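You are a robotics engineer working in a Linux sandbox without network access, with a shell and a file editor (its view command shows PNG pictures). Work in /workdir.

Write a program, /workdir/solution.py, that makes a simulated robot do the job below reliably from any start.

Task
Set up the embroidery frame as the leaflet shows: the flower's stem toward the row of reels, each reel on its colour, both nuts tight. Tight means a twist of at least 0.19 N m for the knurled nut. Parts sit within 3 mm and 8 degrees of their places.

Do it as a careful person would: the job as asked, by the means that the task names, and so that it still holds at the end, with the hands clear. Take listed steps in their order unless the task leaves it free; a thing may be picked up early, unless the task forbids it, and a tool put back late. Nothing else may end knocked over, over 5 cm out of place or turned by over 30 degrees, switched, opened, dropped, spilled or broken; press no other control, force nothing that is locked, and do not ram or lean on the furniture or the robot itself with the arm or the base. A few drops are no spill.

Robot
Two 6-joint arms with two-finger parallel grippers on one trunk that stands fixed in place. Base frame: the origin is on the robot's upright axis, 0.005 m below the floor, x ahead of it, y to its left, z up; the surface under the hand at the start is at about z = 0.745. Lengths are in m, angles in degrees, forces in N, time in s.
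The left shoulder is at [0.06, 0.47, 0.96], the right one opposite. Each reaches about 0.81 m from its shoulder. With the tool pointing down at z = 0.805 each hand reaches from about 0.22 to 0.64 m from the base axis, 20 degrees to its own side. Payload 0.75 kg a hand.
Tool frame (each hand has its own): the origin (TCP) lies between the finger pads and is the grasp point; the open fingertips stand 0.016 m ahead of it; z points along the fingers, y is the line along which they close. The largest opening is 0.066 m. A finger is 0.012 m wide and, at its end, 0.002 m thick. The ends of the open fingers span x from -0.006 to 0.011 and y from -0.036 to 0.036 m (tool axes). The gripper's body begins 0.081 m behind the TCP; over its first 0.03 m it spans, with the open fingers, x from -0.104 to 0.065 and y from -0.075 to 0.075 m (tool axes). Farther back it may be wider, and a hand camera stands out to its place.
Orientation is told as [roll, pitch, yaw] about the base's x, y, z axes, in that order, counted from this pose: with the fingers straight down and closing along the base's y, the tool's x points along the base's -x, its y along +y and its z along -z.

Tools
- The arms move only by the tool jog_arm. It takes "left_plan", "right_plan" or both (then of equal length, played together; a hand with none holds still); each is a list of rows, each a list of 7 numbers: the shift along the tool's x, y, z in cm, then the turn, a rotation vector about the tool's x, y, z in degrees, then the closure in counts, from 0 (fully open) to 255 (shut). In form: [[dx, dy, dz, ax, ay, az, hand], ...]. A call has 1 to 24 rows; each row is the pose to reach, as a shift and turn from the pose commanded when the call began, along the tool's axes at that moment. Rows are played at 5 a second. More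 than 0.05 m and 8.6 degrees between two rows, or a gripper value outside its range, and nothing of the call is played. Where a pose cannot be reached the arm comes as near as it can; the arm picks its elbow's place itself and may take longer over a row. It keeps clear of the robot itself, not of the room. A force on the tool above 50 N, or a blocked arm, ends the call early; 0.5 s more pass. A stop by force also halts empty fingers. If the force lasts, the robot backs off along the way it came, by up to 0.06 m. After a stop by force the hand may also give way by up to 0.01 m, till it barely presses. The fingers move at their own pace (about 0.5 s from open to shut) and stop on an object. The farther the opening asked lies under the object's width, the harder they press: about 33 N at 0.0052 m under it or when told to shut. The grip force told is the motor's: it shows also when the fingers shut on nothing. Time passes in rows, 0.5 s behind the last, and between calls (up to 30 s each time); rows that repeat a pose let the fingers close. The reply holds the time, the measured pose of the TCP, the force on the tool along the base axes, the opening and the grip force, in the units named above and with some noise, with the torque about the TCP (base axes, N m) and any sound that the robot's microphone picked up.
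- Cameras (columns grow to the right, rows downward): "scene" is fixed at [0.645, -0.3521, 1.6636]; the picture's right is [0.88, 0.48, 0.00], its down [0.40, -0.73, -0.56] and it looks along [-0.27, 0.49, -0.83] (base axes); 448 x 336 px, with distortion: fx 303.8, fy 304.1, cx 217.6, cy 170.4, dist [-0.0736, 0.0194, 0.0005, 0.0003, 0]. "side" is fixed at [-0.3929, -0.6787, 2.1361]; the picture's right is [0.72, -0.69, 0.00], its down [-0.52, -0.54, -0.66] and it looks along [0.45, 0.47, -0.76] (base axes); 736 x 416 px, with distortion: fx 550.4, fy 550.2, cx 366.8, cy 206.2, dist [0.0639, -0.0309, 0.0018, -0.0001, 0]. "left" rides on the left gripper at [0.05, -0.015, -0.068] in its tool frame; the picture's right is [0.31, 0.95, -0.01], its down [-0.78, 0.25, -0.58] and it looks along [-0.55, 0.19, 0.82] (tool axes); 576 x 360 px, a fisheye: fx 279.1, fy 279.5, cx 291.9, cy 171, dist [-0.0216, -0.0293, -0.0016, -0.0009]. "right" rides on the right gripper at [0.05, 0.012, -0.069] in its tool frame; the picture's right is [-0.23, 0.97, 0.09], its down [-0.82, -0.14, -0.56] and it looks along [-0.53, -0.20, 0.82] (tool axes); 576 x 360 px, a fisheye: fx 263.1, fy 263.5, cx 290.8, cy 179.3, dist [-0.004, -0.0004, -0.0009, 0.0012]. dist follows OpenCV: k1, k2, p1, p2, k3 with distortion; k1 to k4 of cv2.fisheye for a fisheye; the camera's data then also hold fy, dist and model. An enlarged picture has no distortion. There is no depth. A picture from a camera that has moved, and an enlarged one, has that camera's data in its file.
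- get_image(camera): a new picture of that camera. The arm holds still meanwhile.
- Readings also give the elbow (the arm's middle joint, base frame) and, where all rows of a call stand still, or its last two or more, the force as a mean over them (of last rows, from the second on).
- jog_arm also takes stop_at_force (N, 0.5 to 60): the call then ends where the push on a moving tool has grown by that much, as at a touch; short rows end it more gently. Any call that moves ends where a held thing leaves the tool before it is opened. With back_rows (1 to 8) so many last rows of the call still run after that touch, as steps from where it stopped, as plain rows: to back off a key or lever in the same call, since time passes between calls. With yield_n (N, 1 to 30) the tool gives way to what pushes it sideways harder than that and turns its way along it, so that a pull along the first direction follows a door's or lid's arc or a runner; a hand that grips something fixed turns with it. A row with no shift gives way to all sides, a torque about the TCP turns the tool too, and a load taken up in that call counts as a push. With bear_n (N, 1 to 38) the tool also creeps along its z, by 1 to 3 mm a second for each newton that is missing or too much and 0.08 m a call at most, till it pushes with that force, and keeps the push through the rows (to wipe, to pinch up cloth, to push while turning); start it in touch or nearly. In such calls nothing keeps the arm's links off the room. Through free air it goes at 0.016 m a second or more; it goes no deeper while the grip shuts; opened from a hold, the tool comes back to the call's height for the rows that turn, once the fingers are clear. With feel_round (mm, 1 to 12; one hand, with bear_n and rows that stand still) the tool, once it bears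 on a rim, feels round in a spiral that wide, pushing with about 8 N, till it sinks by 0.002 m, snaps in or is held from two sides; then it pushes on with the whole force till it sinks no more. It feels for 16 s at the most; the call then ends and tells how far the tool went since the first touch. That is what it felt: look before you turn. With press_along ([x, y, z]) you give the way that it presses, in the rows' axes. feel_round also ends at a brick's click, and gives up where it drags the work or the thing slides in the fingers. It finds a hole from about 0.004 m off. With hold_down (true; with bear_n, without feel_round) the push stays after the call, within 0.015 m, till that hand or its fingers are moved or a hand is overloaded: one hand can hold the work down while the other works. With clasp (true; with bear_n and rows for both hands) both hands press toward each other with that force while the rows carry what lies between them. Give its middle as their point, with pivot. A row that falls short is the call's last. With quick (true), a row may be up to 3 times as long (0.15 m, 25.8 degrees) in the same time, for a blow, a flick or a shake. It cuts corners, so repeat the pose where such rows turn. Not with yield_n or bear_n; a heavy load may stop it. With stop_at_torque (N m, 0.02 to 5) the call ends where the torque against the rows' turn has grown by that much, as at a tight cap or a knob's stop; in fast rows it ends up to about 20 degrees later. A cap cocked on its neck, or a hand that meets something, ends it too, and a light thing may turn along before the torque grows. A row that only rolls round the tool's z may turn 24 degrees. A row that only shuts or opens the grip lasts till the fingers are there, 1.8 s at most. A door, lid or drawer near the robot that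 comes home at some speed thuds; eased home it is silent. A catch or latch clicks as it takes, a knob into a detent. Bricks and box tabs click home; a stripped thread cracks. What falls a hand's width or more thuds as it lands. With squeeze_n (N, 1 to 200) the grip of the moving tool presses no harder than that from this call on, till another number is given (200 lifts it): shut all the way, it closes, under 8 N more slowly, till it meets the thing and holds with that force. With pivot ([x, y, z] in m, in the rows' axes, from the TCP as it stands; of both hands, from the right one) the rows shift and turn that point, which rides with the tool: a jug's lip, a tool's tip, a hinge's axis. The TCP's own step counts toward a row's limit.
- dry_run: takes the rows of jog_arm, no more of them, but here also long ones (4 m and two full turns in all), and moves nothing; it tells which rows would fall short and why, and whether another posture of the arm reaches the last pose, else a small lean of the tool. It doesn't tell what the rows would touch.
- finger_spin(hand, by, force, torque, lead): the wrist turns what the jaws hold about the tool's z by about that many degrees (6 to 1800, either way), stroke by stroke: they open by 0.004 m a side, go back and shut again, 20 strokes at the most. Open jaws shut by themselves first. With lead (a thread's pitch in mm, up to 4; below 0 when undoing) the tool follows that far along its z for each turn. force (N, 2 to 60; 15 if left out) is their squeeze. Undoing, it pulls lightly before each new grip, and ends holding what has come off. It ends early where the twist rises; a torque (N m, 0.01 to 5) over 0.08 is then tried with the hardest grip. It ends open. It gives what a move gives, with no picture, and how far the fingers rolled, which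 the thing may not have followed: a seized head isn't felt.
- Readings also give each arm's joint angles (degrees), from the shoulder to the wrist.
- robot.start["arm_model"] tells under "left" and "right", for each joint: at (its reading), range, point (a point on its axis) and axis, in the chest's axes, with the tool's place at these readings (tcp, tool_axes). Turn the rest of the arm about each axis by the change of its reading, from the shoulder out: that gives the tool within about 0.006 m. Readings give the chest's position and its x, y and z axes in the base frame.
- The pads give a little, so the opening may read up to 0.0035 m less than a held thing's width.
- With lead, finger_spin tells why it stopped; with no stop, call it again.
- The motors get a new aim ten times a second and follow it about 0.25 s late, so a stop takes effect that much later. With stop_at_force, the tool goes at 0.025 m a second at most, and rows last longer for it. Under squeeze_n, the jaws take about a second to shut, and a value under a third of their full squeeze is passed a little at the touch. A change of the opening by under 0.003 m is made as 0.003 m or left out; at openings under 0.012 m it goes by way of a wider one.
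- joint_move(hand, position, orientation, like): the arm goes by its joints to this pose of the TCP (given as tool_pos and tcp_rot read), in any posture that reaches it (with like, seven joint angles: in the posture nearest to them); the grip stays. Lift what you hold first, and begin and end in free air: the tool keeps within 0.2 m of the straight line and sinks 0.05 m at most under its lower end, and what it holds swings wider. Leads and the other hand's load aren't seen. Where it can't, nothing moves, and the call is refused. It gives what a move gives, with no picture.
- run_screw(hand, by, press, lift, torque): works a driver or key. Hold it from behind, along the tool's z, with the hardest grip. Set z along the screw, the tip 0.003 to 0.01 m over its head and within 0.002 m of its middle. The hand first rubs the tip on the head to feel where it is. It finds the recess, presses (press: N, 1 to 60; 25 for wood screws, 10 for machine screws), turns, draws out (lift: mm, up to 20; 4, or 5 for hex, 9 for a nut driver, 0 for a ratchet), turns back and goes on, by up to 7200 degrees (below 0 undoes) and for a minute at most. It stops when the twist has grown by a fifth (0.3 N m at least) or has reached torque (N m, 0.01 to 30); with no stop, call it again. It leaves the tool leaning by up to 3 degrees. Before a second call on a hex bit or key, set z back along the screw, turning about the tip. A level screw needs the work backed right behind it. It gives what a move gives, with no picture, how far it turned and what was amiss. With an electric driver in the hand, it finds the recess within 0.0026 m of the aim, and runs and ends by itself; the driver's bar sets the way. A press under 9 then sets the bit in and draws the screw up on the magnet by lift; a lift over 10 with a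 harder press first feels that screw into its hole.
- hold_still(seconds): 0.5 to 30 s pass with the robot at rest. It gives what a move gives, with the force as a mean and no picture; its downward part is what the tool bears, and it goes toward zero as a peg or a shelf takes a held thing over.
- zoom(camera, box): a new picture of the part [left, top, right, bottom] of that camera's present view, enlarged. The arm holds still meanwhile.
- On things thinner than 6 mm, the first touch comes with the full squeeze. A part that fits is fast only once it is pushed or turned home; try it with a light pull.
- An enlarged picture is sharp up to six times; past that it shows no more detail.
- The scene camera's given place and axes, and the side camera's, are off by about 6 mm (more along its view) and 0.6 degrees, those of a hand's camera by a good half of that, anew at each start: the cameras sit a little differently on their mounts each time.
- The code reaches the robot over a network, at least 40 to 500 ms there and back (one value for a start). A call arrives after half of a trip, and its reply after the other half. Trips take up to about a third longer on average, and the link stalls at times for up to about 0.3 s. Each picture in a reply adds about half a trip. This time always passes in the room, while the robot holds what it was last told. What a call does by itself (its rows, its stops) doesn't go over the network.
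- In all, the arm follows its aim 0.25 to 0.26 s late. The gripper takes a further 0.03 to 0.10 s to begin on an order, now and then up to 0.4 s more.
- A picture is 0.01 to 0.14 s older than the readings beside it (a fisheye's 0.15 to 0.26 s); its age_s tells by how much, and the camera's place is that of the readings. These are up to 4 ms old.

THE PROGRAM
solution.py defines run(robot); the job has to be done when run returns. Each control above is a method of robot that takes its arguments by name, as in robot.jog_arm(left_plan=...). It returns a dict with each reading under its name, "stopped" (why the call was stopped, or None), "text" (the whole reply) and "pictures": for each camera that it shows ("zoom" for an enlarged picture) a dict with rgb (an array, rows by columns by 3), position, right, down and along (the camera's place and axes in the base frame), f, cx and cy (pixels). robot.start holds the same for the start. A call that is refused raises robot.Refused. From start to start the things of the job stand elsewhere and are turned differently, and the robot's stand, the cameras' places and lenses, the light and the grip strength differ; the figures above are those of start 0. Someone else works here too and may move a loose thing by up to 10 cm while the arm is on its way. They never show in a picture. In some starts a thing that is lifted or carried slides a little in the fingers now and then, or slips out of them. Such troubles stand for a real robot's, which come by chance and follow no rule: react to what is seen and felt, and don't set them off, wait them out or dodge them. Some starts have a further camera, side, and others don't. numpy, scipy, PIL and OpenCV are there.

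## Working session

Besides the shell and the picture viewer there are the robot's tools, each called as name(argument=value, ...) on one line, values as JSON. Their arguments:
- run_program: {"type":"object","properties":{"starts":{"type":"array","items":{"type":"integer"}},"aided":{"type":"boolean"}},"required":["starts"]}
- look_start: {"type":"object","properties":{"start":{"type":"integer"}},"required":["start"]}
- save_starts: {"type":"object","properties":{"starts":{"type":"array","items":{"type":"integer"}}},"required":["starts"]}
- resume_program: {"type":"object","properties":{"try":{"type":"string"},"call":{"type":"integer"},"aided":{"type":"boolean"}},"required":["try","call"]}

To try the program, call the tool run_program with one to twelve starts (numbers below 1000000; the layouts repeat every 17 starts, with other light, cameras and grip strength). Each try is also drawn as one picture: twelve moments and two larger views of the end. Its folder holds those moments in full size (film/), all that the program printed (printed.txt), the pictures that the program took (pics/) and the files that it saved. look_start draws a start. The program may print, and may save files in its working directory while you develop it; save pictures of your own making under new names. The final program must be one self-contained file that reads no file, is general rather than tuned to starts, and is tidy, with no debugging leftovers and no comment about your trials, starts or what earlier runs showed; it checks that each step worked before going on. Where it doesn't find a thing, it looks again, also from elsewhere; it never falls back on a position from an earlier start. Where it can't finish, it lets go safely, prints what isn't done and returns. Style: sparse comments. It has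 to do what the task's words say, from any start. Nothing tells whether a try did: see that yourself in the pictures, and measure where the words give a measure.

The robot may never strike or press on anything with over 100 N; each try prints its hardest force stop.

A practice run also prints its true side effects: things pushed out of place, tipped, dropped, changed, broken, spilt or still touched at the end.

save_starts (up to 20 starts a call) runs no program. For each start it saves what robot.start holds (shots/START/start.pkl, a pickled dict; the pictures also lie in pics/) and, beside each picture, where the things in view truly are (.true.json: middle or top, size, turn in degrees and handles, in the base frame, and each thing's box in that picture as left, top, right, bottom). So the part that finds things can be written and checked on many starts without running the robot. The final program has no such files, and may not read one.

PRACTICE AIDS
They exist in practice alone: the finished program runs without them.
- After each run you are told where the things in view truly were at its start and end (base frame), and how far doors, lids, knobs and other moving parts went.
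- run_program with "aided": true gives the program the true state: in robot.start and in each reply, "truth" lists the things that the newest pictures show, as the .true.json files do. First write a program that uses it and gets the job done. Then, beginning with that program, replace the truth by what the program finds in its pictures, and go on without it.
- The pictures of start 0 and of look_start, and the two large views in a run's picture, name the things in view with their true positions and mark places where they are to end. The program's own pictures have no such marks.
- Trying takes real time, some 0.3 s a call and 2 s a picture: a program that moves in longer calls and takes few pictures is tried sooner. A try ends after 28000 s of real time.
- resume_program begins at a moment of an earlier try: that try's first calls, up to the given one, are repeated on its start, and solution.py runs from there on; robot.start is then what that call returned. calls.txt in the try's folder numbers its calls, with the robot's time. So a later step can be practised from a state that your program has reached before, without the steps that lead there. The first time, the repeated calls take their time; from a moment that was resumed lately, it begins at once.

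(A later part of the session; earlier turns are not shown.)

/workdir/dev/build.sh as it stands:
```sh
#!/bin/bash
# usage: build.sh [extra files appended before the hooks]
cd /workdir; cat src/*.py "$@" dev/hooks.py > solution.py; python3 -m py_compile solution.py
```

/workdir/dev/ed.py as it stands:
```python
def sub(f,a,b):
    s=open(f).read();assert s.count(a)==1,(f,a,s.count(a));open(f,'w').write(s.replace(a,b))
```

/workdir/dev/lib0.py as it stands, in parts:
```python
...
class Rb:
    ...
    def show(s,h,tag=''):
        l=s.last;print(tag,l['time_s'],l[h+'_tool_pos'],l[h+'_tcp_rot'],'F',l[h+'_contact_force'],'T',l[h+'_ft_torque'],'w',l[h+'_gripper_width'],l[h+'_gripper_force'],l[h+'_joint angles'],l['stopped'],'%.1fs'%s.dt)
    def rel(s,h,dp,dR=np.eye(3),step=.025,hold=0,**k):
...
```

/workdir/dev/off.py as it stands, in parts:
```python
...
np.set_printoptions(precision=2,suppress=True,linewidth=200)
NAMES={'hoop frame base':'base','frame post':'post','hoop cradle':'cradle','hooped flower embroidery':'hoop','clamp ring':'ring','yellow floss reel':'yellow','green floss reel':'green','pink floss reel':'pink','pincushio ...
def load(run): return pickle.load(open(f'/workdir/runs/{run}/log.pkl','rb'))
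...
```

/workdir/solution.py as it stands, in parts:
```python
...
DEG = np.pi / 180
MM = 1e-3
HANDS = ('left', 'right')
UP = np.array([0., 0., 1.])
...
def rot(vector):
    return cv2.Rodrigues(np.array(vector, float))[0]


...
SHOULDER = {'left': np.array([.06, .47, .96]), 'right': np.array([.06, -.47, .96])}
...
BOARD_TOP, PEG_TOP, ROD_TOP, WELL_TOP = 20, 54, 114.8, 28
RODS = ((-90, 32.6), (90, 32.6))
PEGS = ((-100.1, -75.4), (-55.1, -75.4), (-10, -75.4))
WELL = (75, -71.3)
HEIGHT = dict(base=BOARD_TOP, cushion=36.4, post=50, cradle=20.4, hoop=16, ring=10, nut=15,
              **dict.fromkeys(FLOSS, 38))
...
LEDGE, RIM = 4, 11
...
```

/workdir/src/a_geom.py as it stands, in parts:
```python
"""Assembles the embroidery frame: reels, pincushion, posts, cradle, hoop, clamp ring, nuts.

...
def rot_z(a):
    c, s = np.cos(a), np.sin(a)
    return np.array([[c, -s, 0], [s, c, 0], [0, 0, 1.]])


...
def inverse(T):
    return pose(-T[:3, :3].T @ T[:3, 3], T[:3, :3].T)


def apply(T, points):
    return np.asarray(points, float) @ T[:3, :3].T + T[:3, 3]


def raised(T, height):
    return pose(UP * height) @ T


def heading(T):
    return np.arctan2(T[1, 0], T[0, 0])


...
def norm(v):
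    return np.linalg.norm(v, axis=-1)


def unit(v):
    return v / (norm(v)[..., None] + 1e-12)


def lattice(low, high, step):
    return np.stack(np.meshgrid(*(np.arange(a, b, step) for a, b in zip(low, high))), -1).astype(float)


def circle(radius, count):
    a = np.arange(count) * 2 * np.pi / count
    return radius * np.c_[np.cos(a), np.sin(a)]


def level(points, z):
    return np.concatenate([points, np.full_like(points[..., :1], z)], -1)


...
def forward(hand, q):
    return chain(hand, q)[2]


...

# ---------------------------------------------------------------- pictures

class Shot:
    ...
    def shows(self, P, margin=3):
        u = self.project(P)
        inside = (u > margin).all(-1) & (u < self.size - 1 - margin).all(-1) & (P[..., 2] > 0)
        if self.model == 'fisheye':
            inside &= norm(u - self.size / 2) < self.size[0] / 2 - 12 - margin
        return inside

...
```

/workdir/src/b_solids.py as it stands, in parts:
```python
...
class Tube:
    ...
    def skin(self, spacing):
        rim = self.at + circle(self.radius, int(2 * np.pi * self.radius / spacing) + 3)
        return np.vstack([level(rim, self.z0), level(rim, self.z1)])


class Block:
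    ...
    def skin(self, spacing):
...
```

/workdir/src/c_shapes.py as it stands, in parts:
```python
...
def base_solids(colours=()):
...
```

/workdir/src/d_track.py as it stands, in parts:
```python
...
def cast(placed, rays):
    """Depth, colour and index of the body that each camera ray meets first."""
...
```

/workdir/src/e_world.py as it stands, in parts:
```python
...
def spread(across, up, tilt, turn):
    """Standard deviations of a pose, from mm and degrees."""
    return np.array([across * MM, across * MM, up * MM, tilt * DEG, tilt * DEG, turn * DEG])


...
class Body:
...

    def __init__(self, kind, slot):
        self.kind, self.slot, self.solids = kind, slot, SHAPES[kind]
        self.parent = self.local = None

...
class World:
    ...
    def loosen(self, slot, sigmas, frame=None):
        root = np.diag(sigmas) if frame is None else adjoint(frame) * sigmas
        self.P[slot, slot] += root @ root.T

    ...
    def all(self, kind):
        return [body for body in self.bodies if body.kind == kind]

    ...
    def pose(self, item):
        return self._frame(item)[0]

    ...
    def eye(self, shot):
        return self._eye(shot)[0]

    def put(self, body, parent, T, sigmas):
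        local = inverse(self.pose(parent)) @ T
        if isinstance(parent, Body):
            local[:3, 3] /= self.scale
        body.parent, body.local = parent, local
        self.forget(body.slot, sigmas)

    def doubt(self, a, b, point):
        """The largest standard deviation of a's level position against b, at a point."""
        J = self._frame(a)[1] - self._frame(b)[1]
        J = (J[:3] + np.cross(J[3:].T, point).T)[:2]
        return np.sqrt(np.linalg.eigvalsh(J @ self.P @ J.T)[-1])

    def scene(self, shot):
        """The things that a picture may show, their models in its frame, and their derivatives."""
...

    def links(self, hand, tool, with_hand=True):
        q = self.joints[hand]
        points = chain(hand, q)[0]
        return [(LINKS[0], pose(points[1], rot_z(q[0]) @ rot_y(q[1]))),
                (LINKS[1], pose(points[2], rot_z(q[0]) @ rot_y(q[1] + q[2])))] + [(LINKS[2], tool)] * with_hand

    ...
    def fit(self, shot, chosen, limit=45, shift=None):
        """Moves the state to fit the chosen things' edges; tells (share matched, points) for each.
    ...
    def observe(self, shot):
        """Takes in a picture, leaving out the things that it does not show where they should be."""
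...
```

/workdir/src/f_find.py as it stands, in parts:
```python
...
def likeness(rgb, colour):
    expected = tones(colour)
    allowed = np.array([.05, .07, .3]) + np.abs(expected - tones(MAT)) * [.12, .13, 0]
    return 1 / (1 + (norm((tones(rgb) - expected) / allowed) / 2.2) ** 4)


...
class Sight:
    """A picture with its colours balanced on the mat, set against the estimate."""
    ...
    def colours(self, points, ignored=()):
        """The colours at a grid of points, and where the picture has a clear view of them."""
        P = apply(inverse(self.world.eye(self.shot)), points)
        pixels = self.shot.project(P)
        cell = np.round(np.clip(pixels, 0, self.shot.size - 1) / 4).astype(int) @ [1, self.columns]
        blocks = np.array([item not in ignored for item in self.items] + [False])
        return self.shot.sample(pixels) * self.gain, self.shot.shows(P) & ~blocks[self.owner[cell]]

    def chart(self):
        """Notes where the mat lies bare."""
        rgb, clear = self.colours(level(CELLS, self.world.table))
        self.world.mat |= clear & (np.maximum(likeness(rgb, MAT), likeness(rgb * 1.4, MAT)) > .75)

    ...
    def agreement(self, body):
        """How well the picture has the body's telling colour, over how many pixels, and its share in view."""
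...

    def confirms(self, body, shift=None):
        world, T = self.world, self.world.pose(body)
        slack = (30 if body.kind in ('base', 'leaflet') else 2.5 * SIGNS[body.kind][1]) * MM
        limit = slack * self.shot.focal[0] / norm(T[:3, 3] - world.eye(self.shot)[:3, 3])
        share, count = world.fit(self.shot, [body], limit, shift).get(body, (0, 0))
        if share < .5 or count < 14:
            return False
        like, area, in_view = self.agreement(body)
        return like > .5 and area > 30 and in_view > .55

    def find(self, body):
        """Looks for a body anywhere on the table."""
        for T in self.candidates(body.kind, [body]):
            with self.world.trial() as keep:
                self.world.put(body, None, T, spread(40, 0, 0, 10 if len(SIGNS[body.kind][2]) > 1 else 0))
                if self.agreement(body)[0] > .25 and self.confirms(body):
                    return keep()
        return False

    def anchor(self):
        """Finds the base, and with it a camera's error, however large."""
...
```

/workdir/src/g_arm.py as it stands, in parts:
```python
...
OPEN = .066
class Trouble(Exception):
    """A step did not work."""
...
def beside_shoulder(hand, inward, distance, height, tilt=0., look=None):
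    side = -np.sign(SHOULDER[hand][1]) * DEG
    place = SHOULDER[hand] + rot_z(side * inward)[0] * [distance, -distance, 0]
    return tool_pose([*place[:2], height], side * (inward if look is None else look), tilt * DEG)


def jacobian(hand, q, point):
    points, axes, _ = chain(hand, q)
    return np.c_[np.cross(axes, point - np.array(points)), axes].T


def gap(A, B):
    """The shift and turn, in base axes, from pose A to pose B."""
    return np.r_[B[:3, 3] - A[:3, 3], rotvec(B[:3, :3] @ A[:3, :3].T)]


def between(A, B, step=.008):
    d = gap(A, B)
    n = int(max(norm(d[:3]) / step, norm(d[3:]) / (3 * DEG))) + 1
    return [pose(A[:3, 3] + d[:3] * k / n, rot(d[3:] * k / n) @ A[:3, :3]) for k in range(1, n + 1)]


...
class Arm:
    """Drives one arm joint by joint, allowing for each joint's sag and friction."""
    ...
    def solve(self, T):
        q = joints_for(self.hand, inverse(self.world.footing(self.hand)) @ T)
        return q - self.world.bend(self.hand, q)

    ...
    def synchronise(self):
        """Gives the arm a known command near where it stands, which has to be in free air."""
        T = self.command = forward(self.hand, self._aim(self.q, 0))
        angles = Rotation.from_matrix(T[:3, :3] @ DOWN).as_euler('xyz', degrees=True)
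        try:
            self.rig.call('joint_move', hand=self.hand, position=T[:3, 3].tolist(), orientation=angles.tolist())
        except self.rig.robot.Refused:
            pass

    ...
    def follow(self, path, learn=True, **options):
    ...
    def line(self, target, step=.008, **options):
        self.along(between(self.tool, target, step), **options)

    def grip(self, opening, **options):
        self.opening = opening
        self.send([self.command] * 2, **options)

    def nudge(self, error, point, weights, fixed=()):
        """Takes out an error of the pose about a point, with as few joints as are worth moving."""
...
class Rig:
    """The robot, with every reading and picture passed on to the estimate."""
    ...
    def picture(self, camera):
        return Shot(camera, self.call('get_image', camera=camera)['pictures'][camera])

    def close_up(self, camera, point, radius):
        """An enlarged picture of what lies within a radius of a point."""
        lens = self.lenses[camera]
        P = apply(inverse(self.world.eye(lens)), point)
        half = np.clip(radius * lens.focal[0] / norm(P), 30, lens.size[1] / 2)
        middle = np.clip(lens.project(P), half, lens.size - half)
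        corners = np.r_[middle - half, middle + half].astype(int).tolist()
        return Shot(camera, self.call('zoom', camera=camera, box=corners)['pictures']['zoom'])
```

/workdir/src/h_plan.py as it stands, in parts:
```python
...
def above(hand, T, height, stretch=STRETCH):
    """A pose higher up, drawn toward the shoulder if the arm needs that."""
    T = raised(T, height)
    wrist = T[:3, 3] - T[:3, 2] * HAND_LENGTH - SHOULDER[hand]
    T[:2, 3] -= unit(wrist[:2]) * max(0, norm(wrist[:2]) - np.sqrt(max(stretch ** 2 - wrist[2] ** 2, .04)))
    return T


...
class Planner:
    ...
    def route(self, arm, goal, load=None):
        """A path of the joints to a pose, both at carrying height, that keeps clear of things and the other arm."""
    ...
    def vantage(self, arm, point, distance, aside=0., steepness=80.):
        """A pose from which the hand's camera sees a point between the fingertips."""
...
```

```bash
cd /workdir && cat > src/i_job.py <<'E'
# ---------------------------------------------------------------- looking about

class Scout:
    """Moves the cameras about and keeps the estimate of the table up to date."""
    SPOTS = ((.33, .3), (.56, .33), (.56, .08), (.28, .08), (.36, .52), (.68, .5))

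    def __init__(self, robot):
        self.rig = Rig(robot)
        self.world, self.arms = self.rig.world, self.rig.arms
        self.planner, self.parked = Planner(self.world), set()

    def load(self, arm):
        return next((body for body in self.world.bodies if body.known and body.parent == arm.hand), None)

    def cruising(self, arm, T):
        load = self.load(arm)
        hang = arm.tool[2, 3] - self.world.pose(load)[2, 3] if load else .016
        return above(arm.hand, T, max(self.world.table + CRUISE + hang - T[2, 3], 0))

    def travel(self, arm, T):
        """Goes up to carrying height, across, and down to a pose."""
        if norm(gap(arm.tool, self.cruising(arm, arm.tool))) > .01:
            arm.line(self.cruising(arm, arm.tool), .02)
        top = self.cruising(arm, T)
        self.parked.discard(arm.hand)
        arm.follow(self.planner.route(arm, top, self.load(arm)) + [arm.solve(P) for P in between(top, T, .016)])

    def park(self, arm):
        if arm.hand not in self.parked:
            self.travel(arm, beside_shoulder(arm.hand, 0, .27, 1.09, 18, 62))
            if arm.opening < OPEN:
                arm.grip(OPEN)
            self.parked.add(arm.hand)

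    def use(self, hand):
        self.park(self.arms[HANDS[hand == 'left']])
        return self.arms[hand]

    def study(self, shot, seek=True):
        """Takes in a picture and looks in it for what is missing; tells how well each thing matched."""
        world = self.world
        if shot.camera not in world.anchored or not world.base.known:
            if shot.camera in HANDS:
                world.fit(shot, [shot.camera])
            if not Sight(world, shot).anchor():
                return {}
        scores = world.observe(shot)
        sight = Sight(world, shot)
        if shot.camera in HANDS:
            sight.chart()
        for body in world.bodies if seek else ():
            if not body.known and (shot.camera in HANDS or body.kind == 'leaflet') and sight.find(body):
                sight = Sight(world, shot)
        return scores

    def view(self, hand, point, distance, aside=0, steepness=80):
        T = self.planner.vantage(self.arms[hand], np.array(point), distance, aside, steepness)
        if T is None:
            return {}
        arm = self.use(hand)
        self.travel(arm, T)
        if arm.opening < OPEN:
            arm.grip(OPEN)
        return self.study(self.rig.picture(hand))

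    def calibrate(self, hand):
        """Learns an arm's errors from views of the base."""
        world, side = self.world, np.sign(SHOULDER[hand][1])
        for y, aside, steepness in ((.1, 0, 72), (-.1, 30, 60), (.25, -30, 75), (0, -15, 50), (.1, 50, 70)):
            point = world.pose(world.base)[:3, 3] if world.base.known else (.44, y * side, world.table)
            self.view(hand, point, .48, aside * side, steepness)
            if hand in world.anchored:
                return
        raise Trouble(f'the {hand} camera does not find the base')

    def search(self, wanted):
        """Looks over the table, from ever other places, until the wanted things are found."""
        for aside, steepness, distance in ((25, 62, .36), (-30, 75, .3), (0, 50, .42)):
            for (x, y), (hand, side) in itertools.product(self.SPOTS, (('right', -1), ('left', 1))):
                if all(body.known for body in wanted):
                    return
                self.view(hand, (x, y * side, self.world.table), distance, aside * side, steepness)

    def survey(self):
        world = self.world
        for arm in self.arms.values():
            arm.synchronise()
        for arm in sorted(self.arms.values(), key=lambda arm: -arm.tool[2, 3]):
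            self.park(arm)
        for camera in self.rig.fixed:
            self.study(self.rig.close_up(camera, (.54, .04, world.table + .03), .38))
        for hand, side in zip(HANDS, (1, -1)):
            self.calibrate(hand)
            for (x, y), aside in zip(self.SPOTS[:2], (-25, 20)):
                self.view(hand, (x, y * side + .07, world.table), .4, aside * side)
            self.view(hand, world.pose(world.base)[:3, 3], .33, 40 * side, 55)
        self.search(world.bodies)


# ---------------------------------------------------------------- the job

def weights(across, up, tilt, turn):
    return np.diag(1 / spread(across, up, tilt, turn))


class Job(Scout):
    def align(self, arm, present, target, W, tries=5):
        """Corrects the arm until a pose that it carries is at the target, within the weights' reciprocals."""
        for _ in range(tries):
            error = gap(present(), target)
            if norm(W @ error) < 1.2:
                break
            arm.nudge(error, present()[:3, 3], W)

    def shake(self, body, amount=1.):
        """Allows for a held part having moved between the pads."""
        pad = inverse(self.world.pose(body)) @ self.world.pose(body.parent) @ pose(PAD)
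        self.world.loosen(body.slot, np.array([1.5 * MM, .5 * MM, 1.5 * MM, 2 * DEG, 3 * DEG, 1.5 * DEG]) * amount, pad)

    def watch(self, arm, body):
        share, count = self.study(self.rig.picture(arm.hand), seek=False).get(body, (0, 0))
        return share > .33 and count >= 8

    def pick(self, body, carry):
        world, arm = self.world, self.use(carry.hand)
        relative = inverse(world.pose(body)) @ carry.source
        depth = (HEIGHT[body.kind] - HOLDS[body.kind][0]) * MM * world.scale

        def target():
            return world.pose(body) @ relative @ carry.grasp.tool

        def pad():
            return arm.tool @ pose(PAD)

        self.travel(arm, raised(target(), depth + .02))
        arm.grip(carry.grasp.width + .012)
        world.loosen(body.slot, spread(1.5, 0, 0, 1))
        if not self.watch(arm, body):
            body.local = None
            raise Trouble(f'the {body.kind} is not where it was')
        arm.line(raised(target(), depth + .004))
        self.align(arm, pad, raised(target(), depth + .004) @ pose(PAD), weights(1.5, 4, 2, 3))
        arm.line(raised(target(), .001), .005)
        self.align(arm, pad, target() @ pose(PAD), weights(.9, .7, 2, 3))
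        arm.grip(0)
        if abs(arm.width - carry.grasp.width + .001) > .004:
            raise Trouble(f'the fingers closed to {arm.width / MM:.1f} mm on the {body.kind}')
        world.put(body, arm.hand, world.pose(body) @ relative, np.zeros(6))
        arm.line(above(arm.hand, arm.tool, .03), .006)
        self.check_hold(arm, body)

    def check_hold(self, arm, body, amount=1.):
        self.shake(body, amount)
        if not self.watch(arm, body):
            raise Trouble(f'the {body.kind} is not in the fingers as it should be')

    def sharpen(self, arm, body):
        """Takes further views of a held part against the base while its place there is in doubt."""
        world, point = self.world, self.world.pose(body)[:3, 3]
        for camera in [HANDS[arm.hand == 'left']] + self.rig.fixed:
            if camera in world.anchored and world.doubt(body, world.base, point) > .25 * MM:
                if world.in_sight(self.rig.lenses[camera], body):
                    world.observe(self.rig.close_up(camera, point, .13 if body.kind in WALLS else .07))

    def place(self, arm, body, parent, seat, drop):
        """Lowers a held part to its seat on the table or the base, over a pin or rim that stands drop high."""
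        world = self.world

        def part():
            return world.pose(body)

        def goal(height):
            return raised(world.pose(parent) @ seat, height)

        def tool(T):
            return T @ inverse(part()) @ arm.tool

        self.travel(arm, tool(goal(drop + .02)))
        self.check_hold(arm, body)
        if drop:
            self.enter(arm, body, lambda: goal(drop))
        arm.line(tool(goal(-.001)), .004, learn=False)
        short = gap(goal(0), part())[2]
        arm.grip(arm.width + .012)
        world.put(body, parent, goal(0), spread(1.5, 1 + max(short, 0), 1, 2) * ([1] * 6 if parent else [1, 1, 0, 0, 0, 1]))
        arm.line(above(arm.hand, arm.tool, .05), .007)
        if not self.watch(arm, body):
            raise Trouble(f'the {body.kind} is not where it was put')

    def enter(self, arm, body, mouth):
        """Starts a part on its pins or in its recess. The last way is made by the shoulder alone, which is exact."""
        world = self.world
        turn = {1: 2, 2: .3}.get(HOLDS[body.kind][1], 15)
        for aside in np.vstack([np.zeros((2, 2)), circle(1.5 * MM, 5)]):
            arc = jacobian(arm.hand, arm.q, mouth()[:3, 3])[:, 1]
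            arc /= arc[2]

            def hover():
                return pose(mouth()[:3, 3] + [*aside, 0] + arc[:3] * .006, rot(arc[3:] * .006) @ mouth()[:3, :3])

            W = weights(.4, 2.5, 1, turn)
            W[[0, 1, 3, 4, 5], 2] = -(W @ arc)[[0, 1, 3, 4, 5]]
            arm.line(hover() @ inverse(world.pose(body)) @ arm.tool, .005)
            world.loosen(world.base.slot, spread(.7, 0, 0, .3))
            self.check_hold(arm, body, .5)
            self.sharpen(arm, body)
            self.align(arm, lambda: world.pose(body), hover(), W, 7)
            sink = gap(world.pose(body), raised(mouth(), -.007))[2]
            step = np.eye(6)[1] * sink / jacobian(arm.hand, arm.q, mouth()[:3, 3])[2, 1]
            arm.follow([arm.q + step * k / 5 for k in range(1, 6)], learn=False)
            if gap(mouth(), world.pose(body))[2] < -.004:
                return
        raise Trouble(f'the {body.kind} does not go on')

    def install(self, body, at, height, mouth):
        world = self.world
        for _ in range(3):
            seat = pose(np.array([*at, height]) * MM * world.scale)
            carry, direct = self.planner.carry(body, world.pose(world.base) @ seat)
            parent = world.base if carry.goal[2, 3] > world.table + .01 else None
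            seat = inverse(world.pose(parent)) @ carry.goal
            self.pick(body, carry)
            self.place(self.arms[carry.hand], body, parent, seat, (mouth - height) * MM * world.scale * direct)
            if direct:
                return

    def steps(self):
        world, middle, shelf = self.world, np.mean(RODS, 0), BOARD_TOP + HEIGHT['post']
        for colour, at in zip(world.pegs, PEGS):
            yield world.all(colour)[0], at, BOARD_TOP, PEG_TOP
        yield world.all('cushion')[0], WELL, BOARD_TOP, WELL_TOP
        for body, at in zip(world.all('post'), RODS):
            yield body, at, BOARD_TOP, ROD_TOP
        yield world.all('cradle')[0], middle, shelf, ROD_TOP
        yield world.all('hoop')[0], middle, shelf + LEDGE, shelf + RIM
        yield world.all('ring')[0], middle, shelf + HEIGHT['cradle'], ROD_TOP


E
python3 - <<'E'
exec(open('/workdir/dev/ed.py').read())
f='/workdir/src/e_world.py'
sub(f,'''    def links(self''','''    def in_sight(self, shot, body):
        items, placed, _ = self.scene(shot)
        _, T, scale = placed[items.index(body)]
        P = apply(T, np.vstack([solid.skin(.01) for solid in body.solids]) * scale * [.97, .97, .97])
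        return np.mean(shot.shows(P, 10) & (cast(placed, unit(P))[2] == items.index(body))) > .35

    def links(self''')
f='/workdir/src/f_find.py'
sub(f,'''                if self.agreement(body)[0] > .25 and self.confirms(body):
                    return keep()''','''                if body.kind == 'hoop':
                    self.confirms(body)
                    self.world.put(body, None, self.flower(self.world.pose(body), body), spread(40, 0, 0, 10))
                if self.agreement(body)[0] > .25 and self.confirms(body):
                    return keep()''')
sub(f,'''    def confirms(self''','''    def flower(self, T, body):
        """The hoop's pose, turned to where its bloom is seen."""
        points = lattice([-45, -45], [46, 46], 2)
        rgb, clear = self.colours(apply(T, level(points, 1.5) * MM * self.world.scale), [body])
        x, y = (points * (likeness(rgb, PETAL) * clear * (norm(points) < 45))[..., None]).sum((0, 1))
        return T @ pose(R=rot_z(np.arctan2(-x, y)))

    def confirms(self''')
E
cat > dev/hooks.py <<'E'


# ======== practice hooks (not in the final program)
import pickle, traceback, time, os, sys
np.set_printoptions(precision=1, suppress=True, linewidth=200)
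cv2.setNumThreads(1)
NAMES={'hoop frame base':'base','frame post':'post','hoop cradle':'cradle','hooped flower embroidery':'hoop','clamp ring':'ring','yellow floss reel':'yellow','green floss reel':'green','pink floss reel':'pink','pincushion':'cushion','knurled nut':'nut','embroidery frame leaflet':'leaflet'}
U6=np.array([MM]*3+[DEG]*3)
class Recorder:
    def __init__(self, robot):
        self._r, self.start, self.Refused, self.log = robot, robot.start, robot.Refused, [('start', {}, robot.start)]
        self.truth=[];self.n=0;self.t=0
    def __getattr__(self, name):
        def call(**k):
            try: r = getattr(self._r, name)(**k)
            except self.Refused as e:
                self.log.append((name, k, {'refused': str(e)})); dbg('REFUSED', name, e); raise
            self.n+=1;self.t=r.get('time_s',self.t)
            if r.get('pictures'): self.truth=r.get('truth',[])
            if r.get('stopped'): dbg('STOPPED',name,r['stopped'])
            extra=[l for l in r['text'].split('\n') if l and not l.startswith(('left_','right_','time_s','chest'))]
            if name not in('get_image','zoom','joint_move') and (name!='jog_arm' or len(extra)>1 or len(extra[0] if extra else '')>40): dbg('TEXT',name,extra)
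            self.log.append((name, k, r)); return r
        return call
REC = JOB = OUT = None
def dbg(*a):
    print(f'[{REC.n} {REC.t:.0f}s]',*a,file=OUT,flush=True)
def nm(it): return it if isinstance(it,str) else it.kind
def true_of(b):
    w=JOB.world;T=w.pose(b);c=apply(T,UP*(ROD_TOP if b.kind=='base' else HEIGHT[b.kind])*MM*w.scale/2)
    ts=[t for t in REC.truth if NAMES.get(t['name'])==b.kind]
    if not ts: return None,c
    return min(ts,key=lambda t:norm(t['centre']-c)),c
def err(b):
    if not b.known: return 'unknown'
    t,c=true_of(b)
    if t is None: return ''
    tb,cb=true_of(JOB.world.base)
    if tb: JOB.off=cb-tb['centre']
    T=JOB.world.pose(b)
    return f"{b.kind} err {(c-t['centre']-getattr(JOB,'off',0))/MM} tilt {np.arccos(min(T[2,2],1))/DEG:.1f}/{t['tilt']}"+(f" yaw {heading(T)/DEG:.1f}/{t['yaw']}" if b.kind in WALLS else '')+f" true {t['centre']}"
def wrapm(cls,name,after=None,before=None):
    f=getattr(cls,name,None)
    if f is None: return
    def g(*a,**k):
        if before: before(*a,**k)
        r=f(*a,**k)
        if after: after(r,*a,**k)
        return r
    setattr(cls,name,g)
def snapshot():
    w=JOB.world;ix=lambda p:w.bodies.index(p) if isinstance(p,Body) else p
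    return pickle.dumps(dict(w={k:v for k,v in w.__dict__.items() if k not in('bodies','base')},b=[(ix(b.parent),b.local) for b in w.bodies],
        a={h:{k:v for k,v in a.__dict__.items() if k not in('rig','world')} for h,a in JOB.arms.items()},parked=JOB.parked,lens={c:{k:v for k,v in s.__dict__.items() if k not in('soft','rgb')} for c,s in JOB.rig.lenses.items()},fixed=JOB.rig.fixed))
def restore(robot,blob):
    global JOB
    d=pickle.loads(blob);rig=Rig.__new__(Rig);rig.robot,rig.world,rig.last,rig.fixed=robot,World(),{},d['fixed'];w=rig.world;w.__dict__.update(d['w'])
    for b,(p,l) in zip(w.bodies,d['b']): b.parent,b.local=w.bodies[p] if isinstance(p,int) else p,l
    w.base.solids=base_solids(w.pegs);rig.lenses={}
    for c,v in d['lens'].items(): s=rig.lenses[c]=Shot.__new__(Shot);s.__dict__.update(v)
    rig.arms={h:Arm(rig,h) for h in HANDS}
    for h,v in d['a'].items(): rig.arms[h].__dict__.update(v)
    real=globals()['Rig'];globals()['Rig']=lambda r:rig;JOB=Job(robot);globals()['Rig']=real;JOB.parked=d['parked'];return JOB
SNAP={}
def mark(tag): SNAP[('mark',REC.n)]=snapshot();dbg('=== MARK',tag)
def setjob(r,self,*a): globals()['JOB']=self
wrapm(Scout,'__init__',setjob)
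for _n in('picture','close_up'): wrapm(Rig,_n,lambda *a,**k:JOB and SNAP.__setitem__(('pic',len(REC.log)-1),snapshot()))
wrapm(World,'observe',lambda r,w,sh,*a,**k:dbg('  see',sh.camera,'z' if sh.model is None else '',' '.join(f'{nm(k)[:4]}:{v[0]:.2f}/{v[1]}' for k,v in r.items()),*[f'| {err(b)} doubt {w.doubt(b,w.base,w.pose(b)[:3,3])/MM:.2f}' for b in w.bodies if b.known and b.parent in HANDS]))
wrapm(Sight,'anchor',lambda r,s:dbg('  anchor',s.shot.camera,r))
wrapm(Sight,'find',lambda r,s,b,*a,**k:r and dbg('  found',b.kind,err(b) if b.kind!='leaflet' else ''))
wrapm(Planner,'carry',lambda r,p,b,*a,**k:dbg('carry',b.kind,r[0].hand,f'cost {r[0].cost:.1f} tilt {np.arcsin(-r[0].grasp.tool[2,0])/DEG:.0f}',r[1],r[0].goal[:3,3].round(3).tolist()))
wrapm(Arm,'nudge',None,lambda a,e,*x,**k:dbg('    nudge',e/U6))
wrapm(Arm,'grip',lambda r,a,*x,**k:dbg('  grip',a.hand,f'{a.opening/MM:.1f} -> {a.width/MM:.1f}',a.rig.last[a.hand+'_gripper_force']))
wrapm(Arm,'follow',lambda r,a,path,*x,**k:dbg('    moved',a.hand,len(path),'miss',gap(forward(a.hand,path[-1]),forward(a.hand,a.q))/U6,'F',a.rig.last[a.hand+'_contact_force']))
wrapm(Job,'install',None,lambda j,b,*a,**k:mark('install '+nm(b)))
wrapm(Job,'place',lambda r,j,arm,b,*a,**k:dbg('placed',err(b),j.world.x[b.slot]/U6),lambda j,arm,b,*a,**k:dbg('place',b.kind))
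wrapm(Job,'enter',lambda *a,**k:dbg('entered'),lambda *a,**k:dbg('enter'))
_init=Trouble.__init__
Trouble.__init__=lambda self,*a:(_init(self,*a),dbg('TROUBLE',*a))[0]
_run = run
def run(robot):
    global REC, OUT
    REC = Recorder(robot); t = time.time(); OUT=open('dbg.txt','w')
    try: _run(REC)
    except Exception: print(traceback.format_exc()[-500:]);dbg(traceback.format_exc())
    if JOB: mark('end')
    for l in REC.log:
        for p in l[2].get('pictures',{}).values(): p['rgb']=cv2.imencode('.png',p['rgb'])[1]
    pickle.dump(REC.log, open('log.pkl', 'wb'));pickle.dump(SNAP,open('snap.pkl','wb'))
    print('calls %d, real %.0f s, cpu %.0f s' % (REC.n,time.time() - t, time.process_time()))
E
cat > dev/x_survey.py <<'E'
def run(robot):
    job=Job(robot);job.survey();print('missing',[b.kind for b in job.world.bodies if not b.known])
E
dev/build.sh dev/x_survey.py; df -h /workdir | tail -1; du -sh runs
```

```text
/dev/vda        252G  2.4G   79G   3% /
382M	runs
```

run_program(starts=[2,10,11,12], aided=true)

```text
start 2: the program ran to its end; ended at 248 s after 93 calls; force stops 0; side effects: none; picture: runs/009_start2/film.png
truly, at the start (base frame, m): hoop frame base middle [0.48, -0.008, 0.79], turned -108.0 degrees; frame post middle [0.293, -0.093, 0.76], turned 7.0 degrees; frame post middle [0.206, -0.373, 0.76], turned 160.0 degrees; hoop cradle middle [0.377, 0.298, 0.747], turned -96.0 degrees; hooped flower embroidery middle [0.461, -0.249, 0.745], turned -171.0 degrees; clamp ring middle [0.725, 0.225, 0.742], turned -38.0 degrees; pink floss reel middle [0.34, -0.237, 0.755], turned -144.0 degrees; green floss reel middle [0.254, -0.276, 0.755], turned 14.0 degrees; yellow floss reel middle [0.45, -0.446, 0.755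], turned 149.0 degrees; pincushion middle [0.427, -0.391, 0.754], turned -172.0 degrees; knurled nut middle [0.364, -0.399, 0.744], turned -169.0 degrees; knurled nut middle [0.27, -0.36, 0.744], turned 40.0 degrees; embroidery frame leaflet middle [0.677, -0.216, 0.87], turned -100.0 degrees
truly, at the end (base frame, m): hoop frame base middle [0.48, -0.008, 0.79], turned -108.0 degrees; frame post middle [0.293, -0.093, 0.76], turned 7.0 degrees; frame post middle [0.206, -0.373, 0.76], turned 160.0 degrees; hoop cradle middle [0.377, 0.298, 0.747], turned -96.0 degrees; hooped flower embroidery middle [0.461, -0.249, 0.745], turned -171.0 degrees; clamp ring middle [0.725, 0.225, 0.742], turned -38.0 degrees; pink floss reel middle [0.34, -0.237, 0.755], turned -144.0 degrees; green floss reel middle [0.254, -0.276, 0.755], turned 14.0 degrees; yellow floss reel middle [0.45, -0.446, 0.755], turned 149.0 degrees; pincushion middle [0.427, -0.391, 0.754], turned -172.0 degrees; knurled nut middle [0.364, -0.399, 0.744], turned -169.0 degrees; knurled nut middle [0.27, -0.36, 0.744], turned 40.0 degrees; embroidery frame leaflet middle [0.677, -0.216, 0.87], turned -100.0 degrees; pencil cup middle [0.514, 0.514, 0.785], turned -66.0 degrees; bead box middle [0.483, 0.709, 0.746], turned 87.0 degrees
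missing []
calls 93, real 136 s, cpu 16 s

start 10: the program ran to its end; ended at 473 s after 150 calls; force stops 0; side effects: none; picture: runs/009_start10/film.png
truly, at the start (base frame, m): hoop frame base middle [0.394, -0.106, 0.802], turned -90.0 degrees; frame post middle [0.39, -0.446, 0.771], turned -83.0 degrees; frame post middle [0.265, -0.34, 0.771], turned -64.0 degrees; hoop cradle middle [0.306, 0.207, 0.756], turned -78.0 degrees; hooped flower embroidery middle [0.52, -0.36, 0.754], turned -46.0 degrees; clamp ring middle [0.543, 0.224, 0.751], turned 48.0 degrees; yellow floss reel middle [0.545, -0.117, 0.765], turned 1.0 degrees; green floss reel middle [0.35, -0.276, 0.765], turned 51.0 degrees; pink floss reel middle [0.384, -0.337, 0.765], turned 27.0 degrees; pincushion middle [0.402, -0.278, 0.764], turned 87.0 degrees; knurled nut middle [0.387, -0.514, 0.754], turned -93.0 degrees; knurled nut middle [0.455, -0.492, 0.754], turned 178.0 degrees; pencil cup middle [0.68, 0.132, 0.794], turned -178.0 degrees; embroidery frame leaflet middle [0.695, -0.174, 0.879], turned -86.0 degrees
truly, at the end (base frame, m): hoop frame base middle [0.394, -0.106, 0.802], turned -90.0 degrees; frame post middle [0.39, -0.446, 0.771], turned -83.0 degrees; frame post middle [0.265, -0.34, 0.771], turned -64.0 degrees; hoop cradle middle [0.306, 0.207, 0.756], turned -78.0 degrees; hooped flower embroidery middle [0.52, -0.36, 0.754], turned -46.0 degrees; clamp ring middle [0.543, 0.224, 0.751], turned 48.0 degrees; yellow floss reel middle [0.545, -0.117, 0.765], turned 1.0 degrees; green floss reel middle [0.35, -0.276, 0.765], turned 51.0 degrees; pink floss reel middle [0.384, -0.337, 0.765], turned 27.0 degrees; pincushion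 middle [0.402, -0.278, 0.764], turned 87.0 degrees; knurled nut middle [0.387, -0.514, 0.754], turned -93.0 degrees; knurled nut middle [0.455, -0.492, 0.754], turned 178.0 degrees; bead box middle [0.264, 0.634, 0.766], turned -78.0 degrees; chalk box middle [0.373, 0.642, 0.755], turned -170.0 degrees; mailer leaflet middle [0.638, 0.591, 0.879], turned -86.0 degrees; pink mailer right inner wall middle [0.321, 0.745, 0.748], turned to 0.0 degrees (shut 90.0, open 0.0)
truly, parts that move: pink mailer right inner wall turns from 90 (shut) to 0 (open) degrees: 0 at the start, 0 to 0 on the way, 0 at the end
missing []
calls 150, real 251 s, cpu 30 s

start 11: the program ran to its end; ended at 67 s after 26 calls; force stops 0; side effects: none; picture: runs/009_start11/film.png
truly, at the start (base frame, m): hoop frame base middle [0.453, -0.122, 0.789], turned -78.0 degrees; frame post middle [0.39, -0.531, 0.757], turned -85.0 degrees; frame post middle [0.52, -0.526, 0.757], turned -98.0 degrees; hoop cradle middle [0.362, 0.163, 0.743], turned -83.0 degrees; hooped flower embroidery middle [0.6, -0.316, 0.74], turned -85.0 degrees; clamp ring middle [0.559, 0.218, 0.737], turned 109.0 degrees; pink floss reel middle [0.414, -0.312, 0.751], turned -68.0 degrees; green floss reel middle [0.479, -0.337, 0.751], turned -157.0 degrees; yellow floss reel middle [0.43, -0.418, 0.751], turned -93.0 degrees; pincushion middle [0.634, -0.223, 0.751], turned 20.0 degrees; knurled nut middle [0.646, -0.488, 0.74], turned 38.0 degrees; knurled nut middle [0.567, -0.489, 0.74], turned 162.0 degrees
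truly, at the end (base frame, m): hoop frame base middle [0.453, -0.122, 0.789], turned -78.0 degrees; frame post middle [0.39, -0.531, 0.757], turned -85.0 degrees; frame post middle [0.52, -0.526, 0.757], turned -98.0 degrees; hoop cradle middle [0.362, 0.163, 0.743], turned -83.0 degrees; hooped flower embroidery middle [0.6, -0.316, 0.74], turned -85.0 degrees; clamp ring middle [0.559, 0.218, 0.737], turned 109.0 degrees; pink floss reel middle [0.414, -0.312, 0.751], turned -68.0 degrees; green floss reel middle [0.479, -0.337, 0.751], turned -157.0 degrees; yellow floss reel middle [0.43, -0.418, 0.751], turned -93.0 degrees; pincushion middle [0.634, -0.223, 0.751], turned 20.0 degrees; knurled nut middle [0.646, -0.488, 0.74], turned 38.0 degrees; knurled nut middle [0.567, -0.489, 0.74], turned 162.0 degrees; chalk box middle [0.362, 0.61, 0.754], turned -164.0 degrees; bead box middle [0.253, 0.591, 0.741], turned -72.0 degrees; mailer leaflet middle [0.631, 0.586, 0.865], turned -80.0 degrees; pink mailer right inner wall middle [0.299, 0.707, 0.734], turned to 0.0 degrees (shut 90.0, open 0.0)
truly, parts that move: pink mailer right inner wall turns from 90 (shut) to 0 (open) degrees: 0 at the start, 0 to 0 on the way, 0 at the end
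missing []
calls 26, real 45 s, cpu 10 s

start 12: the program ran to its end; ended at 74 s after 28 calls; force stops 0; side effects: none; picture: runs/009_start12/film.png
truly, at the start (base frame, m): hoop frame base middle [0.473, 0.049, 0.803], turned 174.0 degrees; frame post middle [0.343, -0.183, 0.769], turned -107.0 degrees; frame post middle [0.31, -0.242, 0.769], turned -120.0 degrees; hoop cradle middle [0.434, 0.348, 0.754], turned -83.0 degrees; hooped flower embroidery middle [0.713, 0.37, 0.752], turned -7.0 degrees; clamp ring middle [0.533, -0.218, 0.748], turned 84.0 degrees; green floss reel middle [0.457, -0.379, 0.763], turned 5.0 degrees; pink floss reel middle [0.422, -0.236, 0.763], turned 153.0 degrees; yellow floss reel middle [0.583, -0.377, 0.763], turned 61.0 degrees; pincushion middle [0.371, -0.358, 0.762], turned -11.0 degrees; knurled nut middle [0.362, -0.287, 0.751], turned -85.0 degrees; knurled nut middle [0.431, -0.139, 0.751], turned 44.0 degrees
truly, at the end (base frame, m): hoop frame base middle [0.473, 0.049, 0.803], turned 174.0 degrees; frame post middle [0.343, -0.183, 0.769], turned -107.0 degrees; frame post middle [0.31, -0.242, 0.769], turned -120.0 degrees; hoop cradle middle [0.434, 0.348, 0.754], turned -83.0 degrees; hooped flower embroidery middle [0.713, 0.37, 0.752], turned -7.0 degrees; clamp ring middle [0.533, -0.218, 0.748], turned 84.0 degrees; green floss reel middle [0.457, -0.379, 0.763], turned 5.0 degrees; pink floss reel middle [0.422, -0.236, 0.763], turned 153.0 degrees; yellow floss reel middle [0.583, -0.377, 0.763], turned 61.0 degrees; pincushion middle [0.371, -0.358, 0.762], turned -11.0 degrees; knurled nut middle [0.362, -0.287, 0.751], turned -85.0 degrees; knurled nut middle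 [0.431, -0.139, 0.751], turned 44.0 degrees; grey thread cone middle [0.545, 0.572, 0.801], turned 110.0 degrees
missing []
calls 28, real 49 s, cpu 10 s
```

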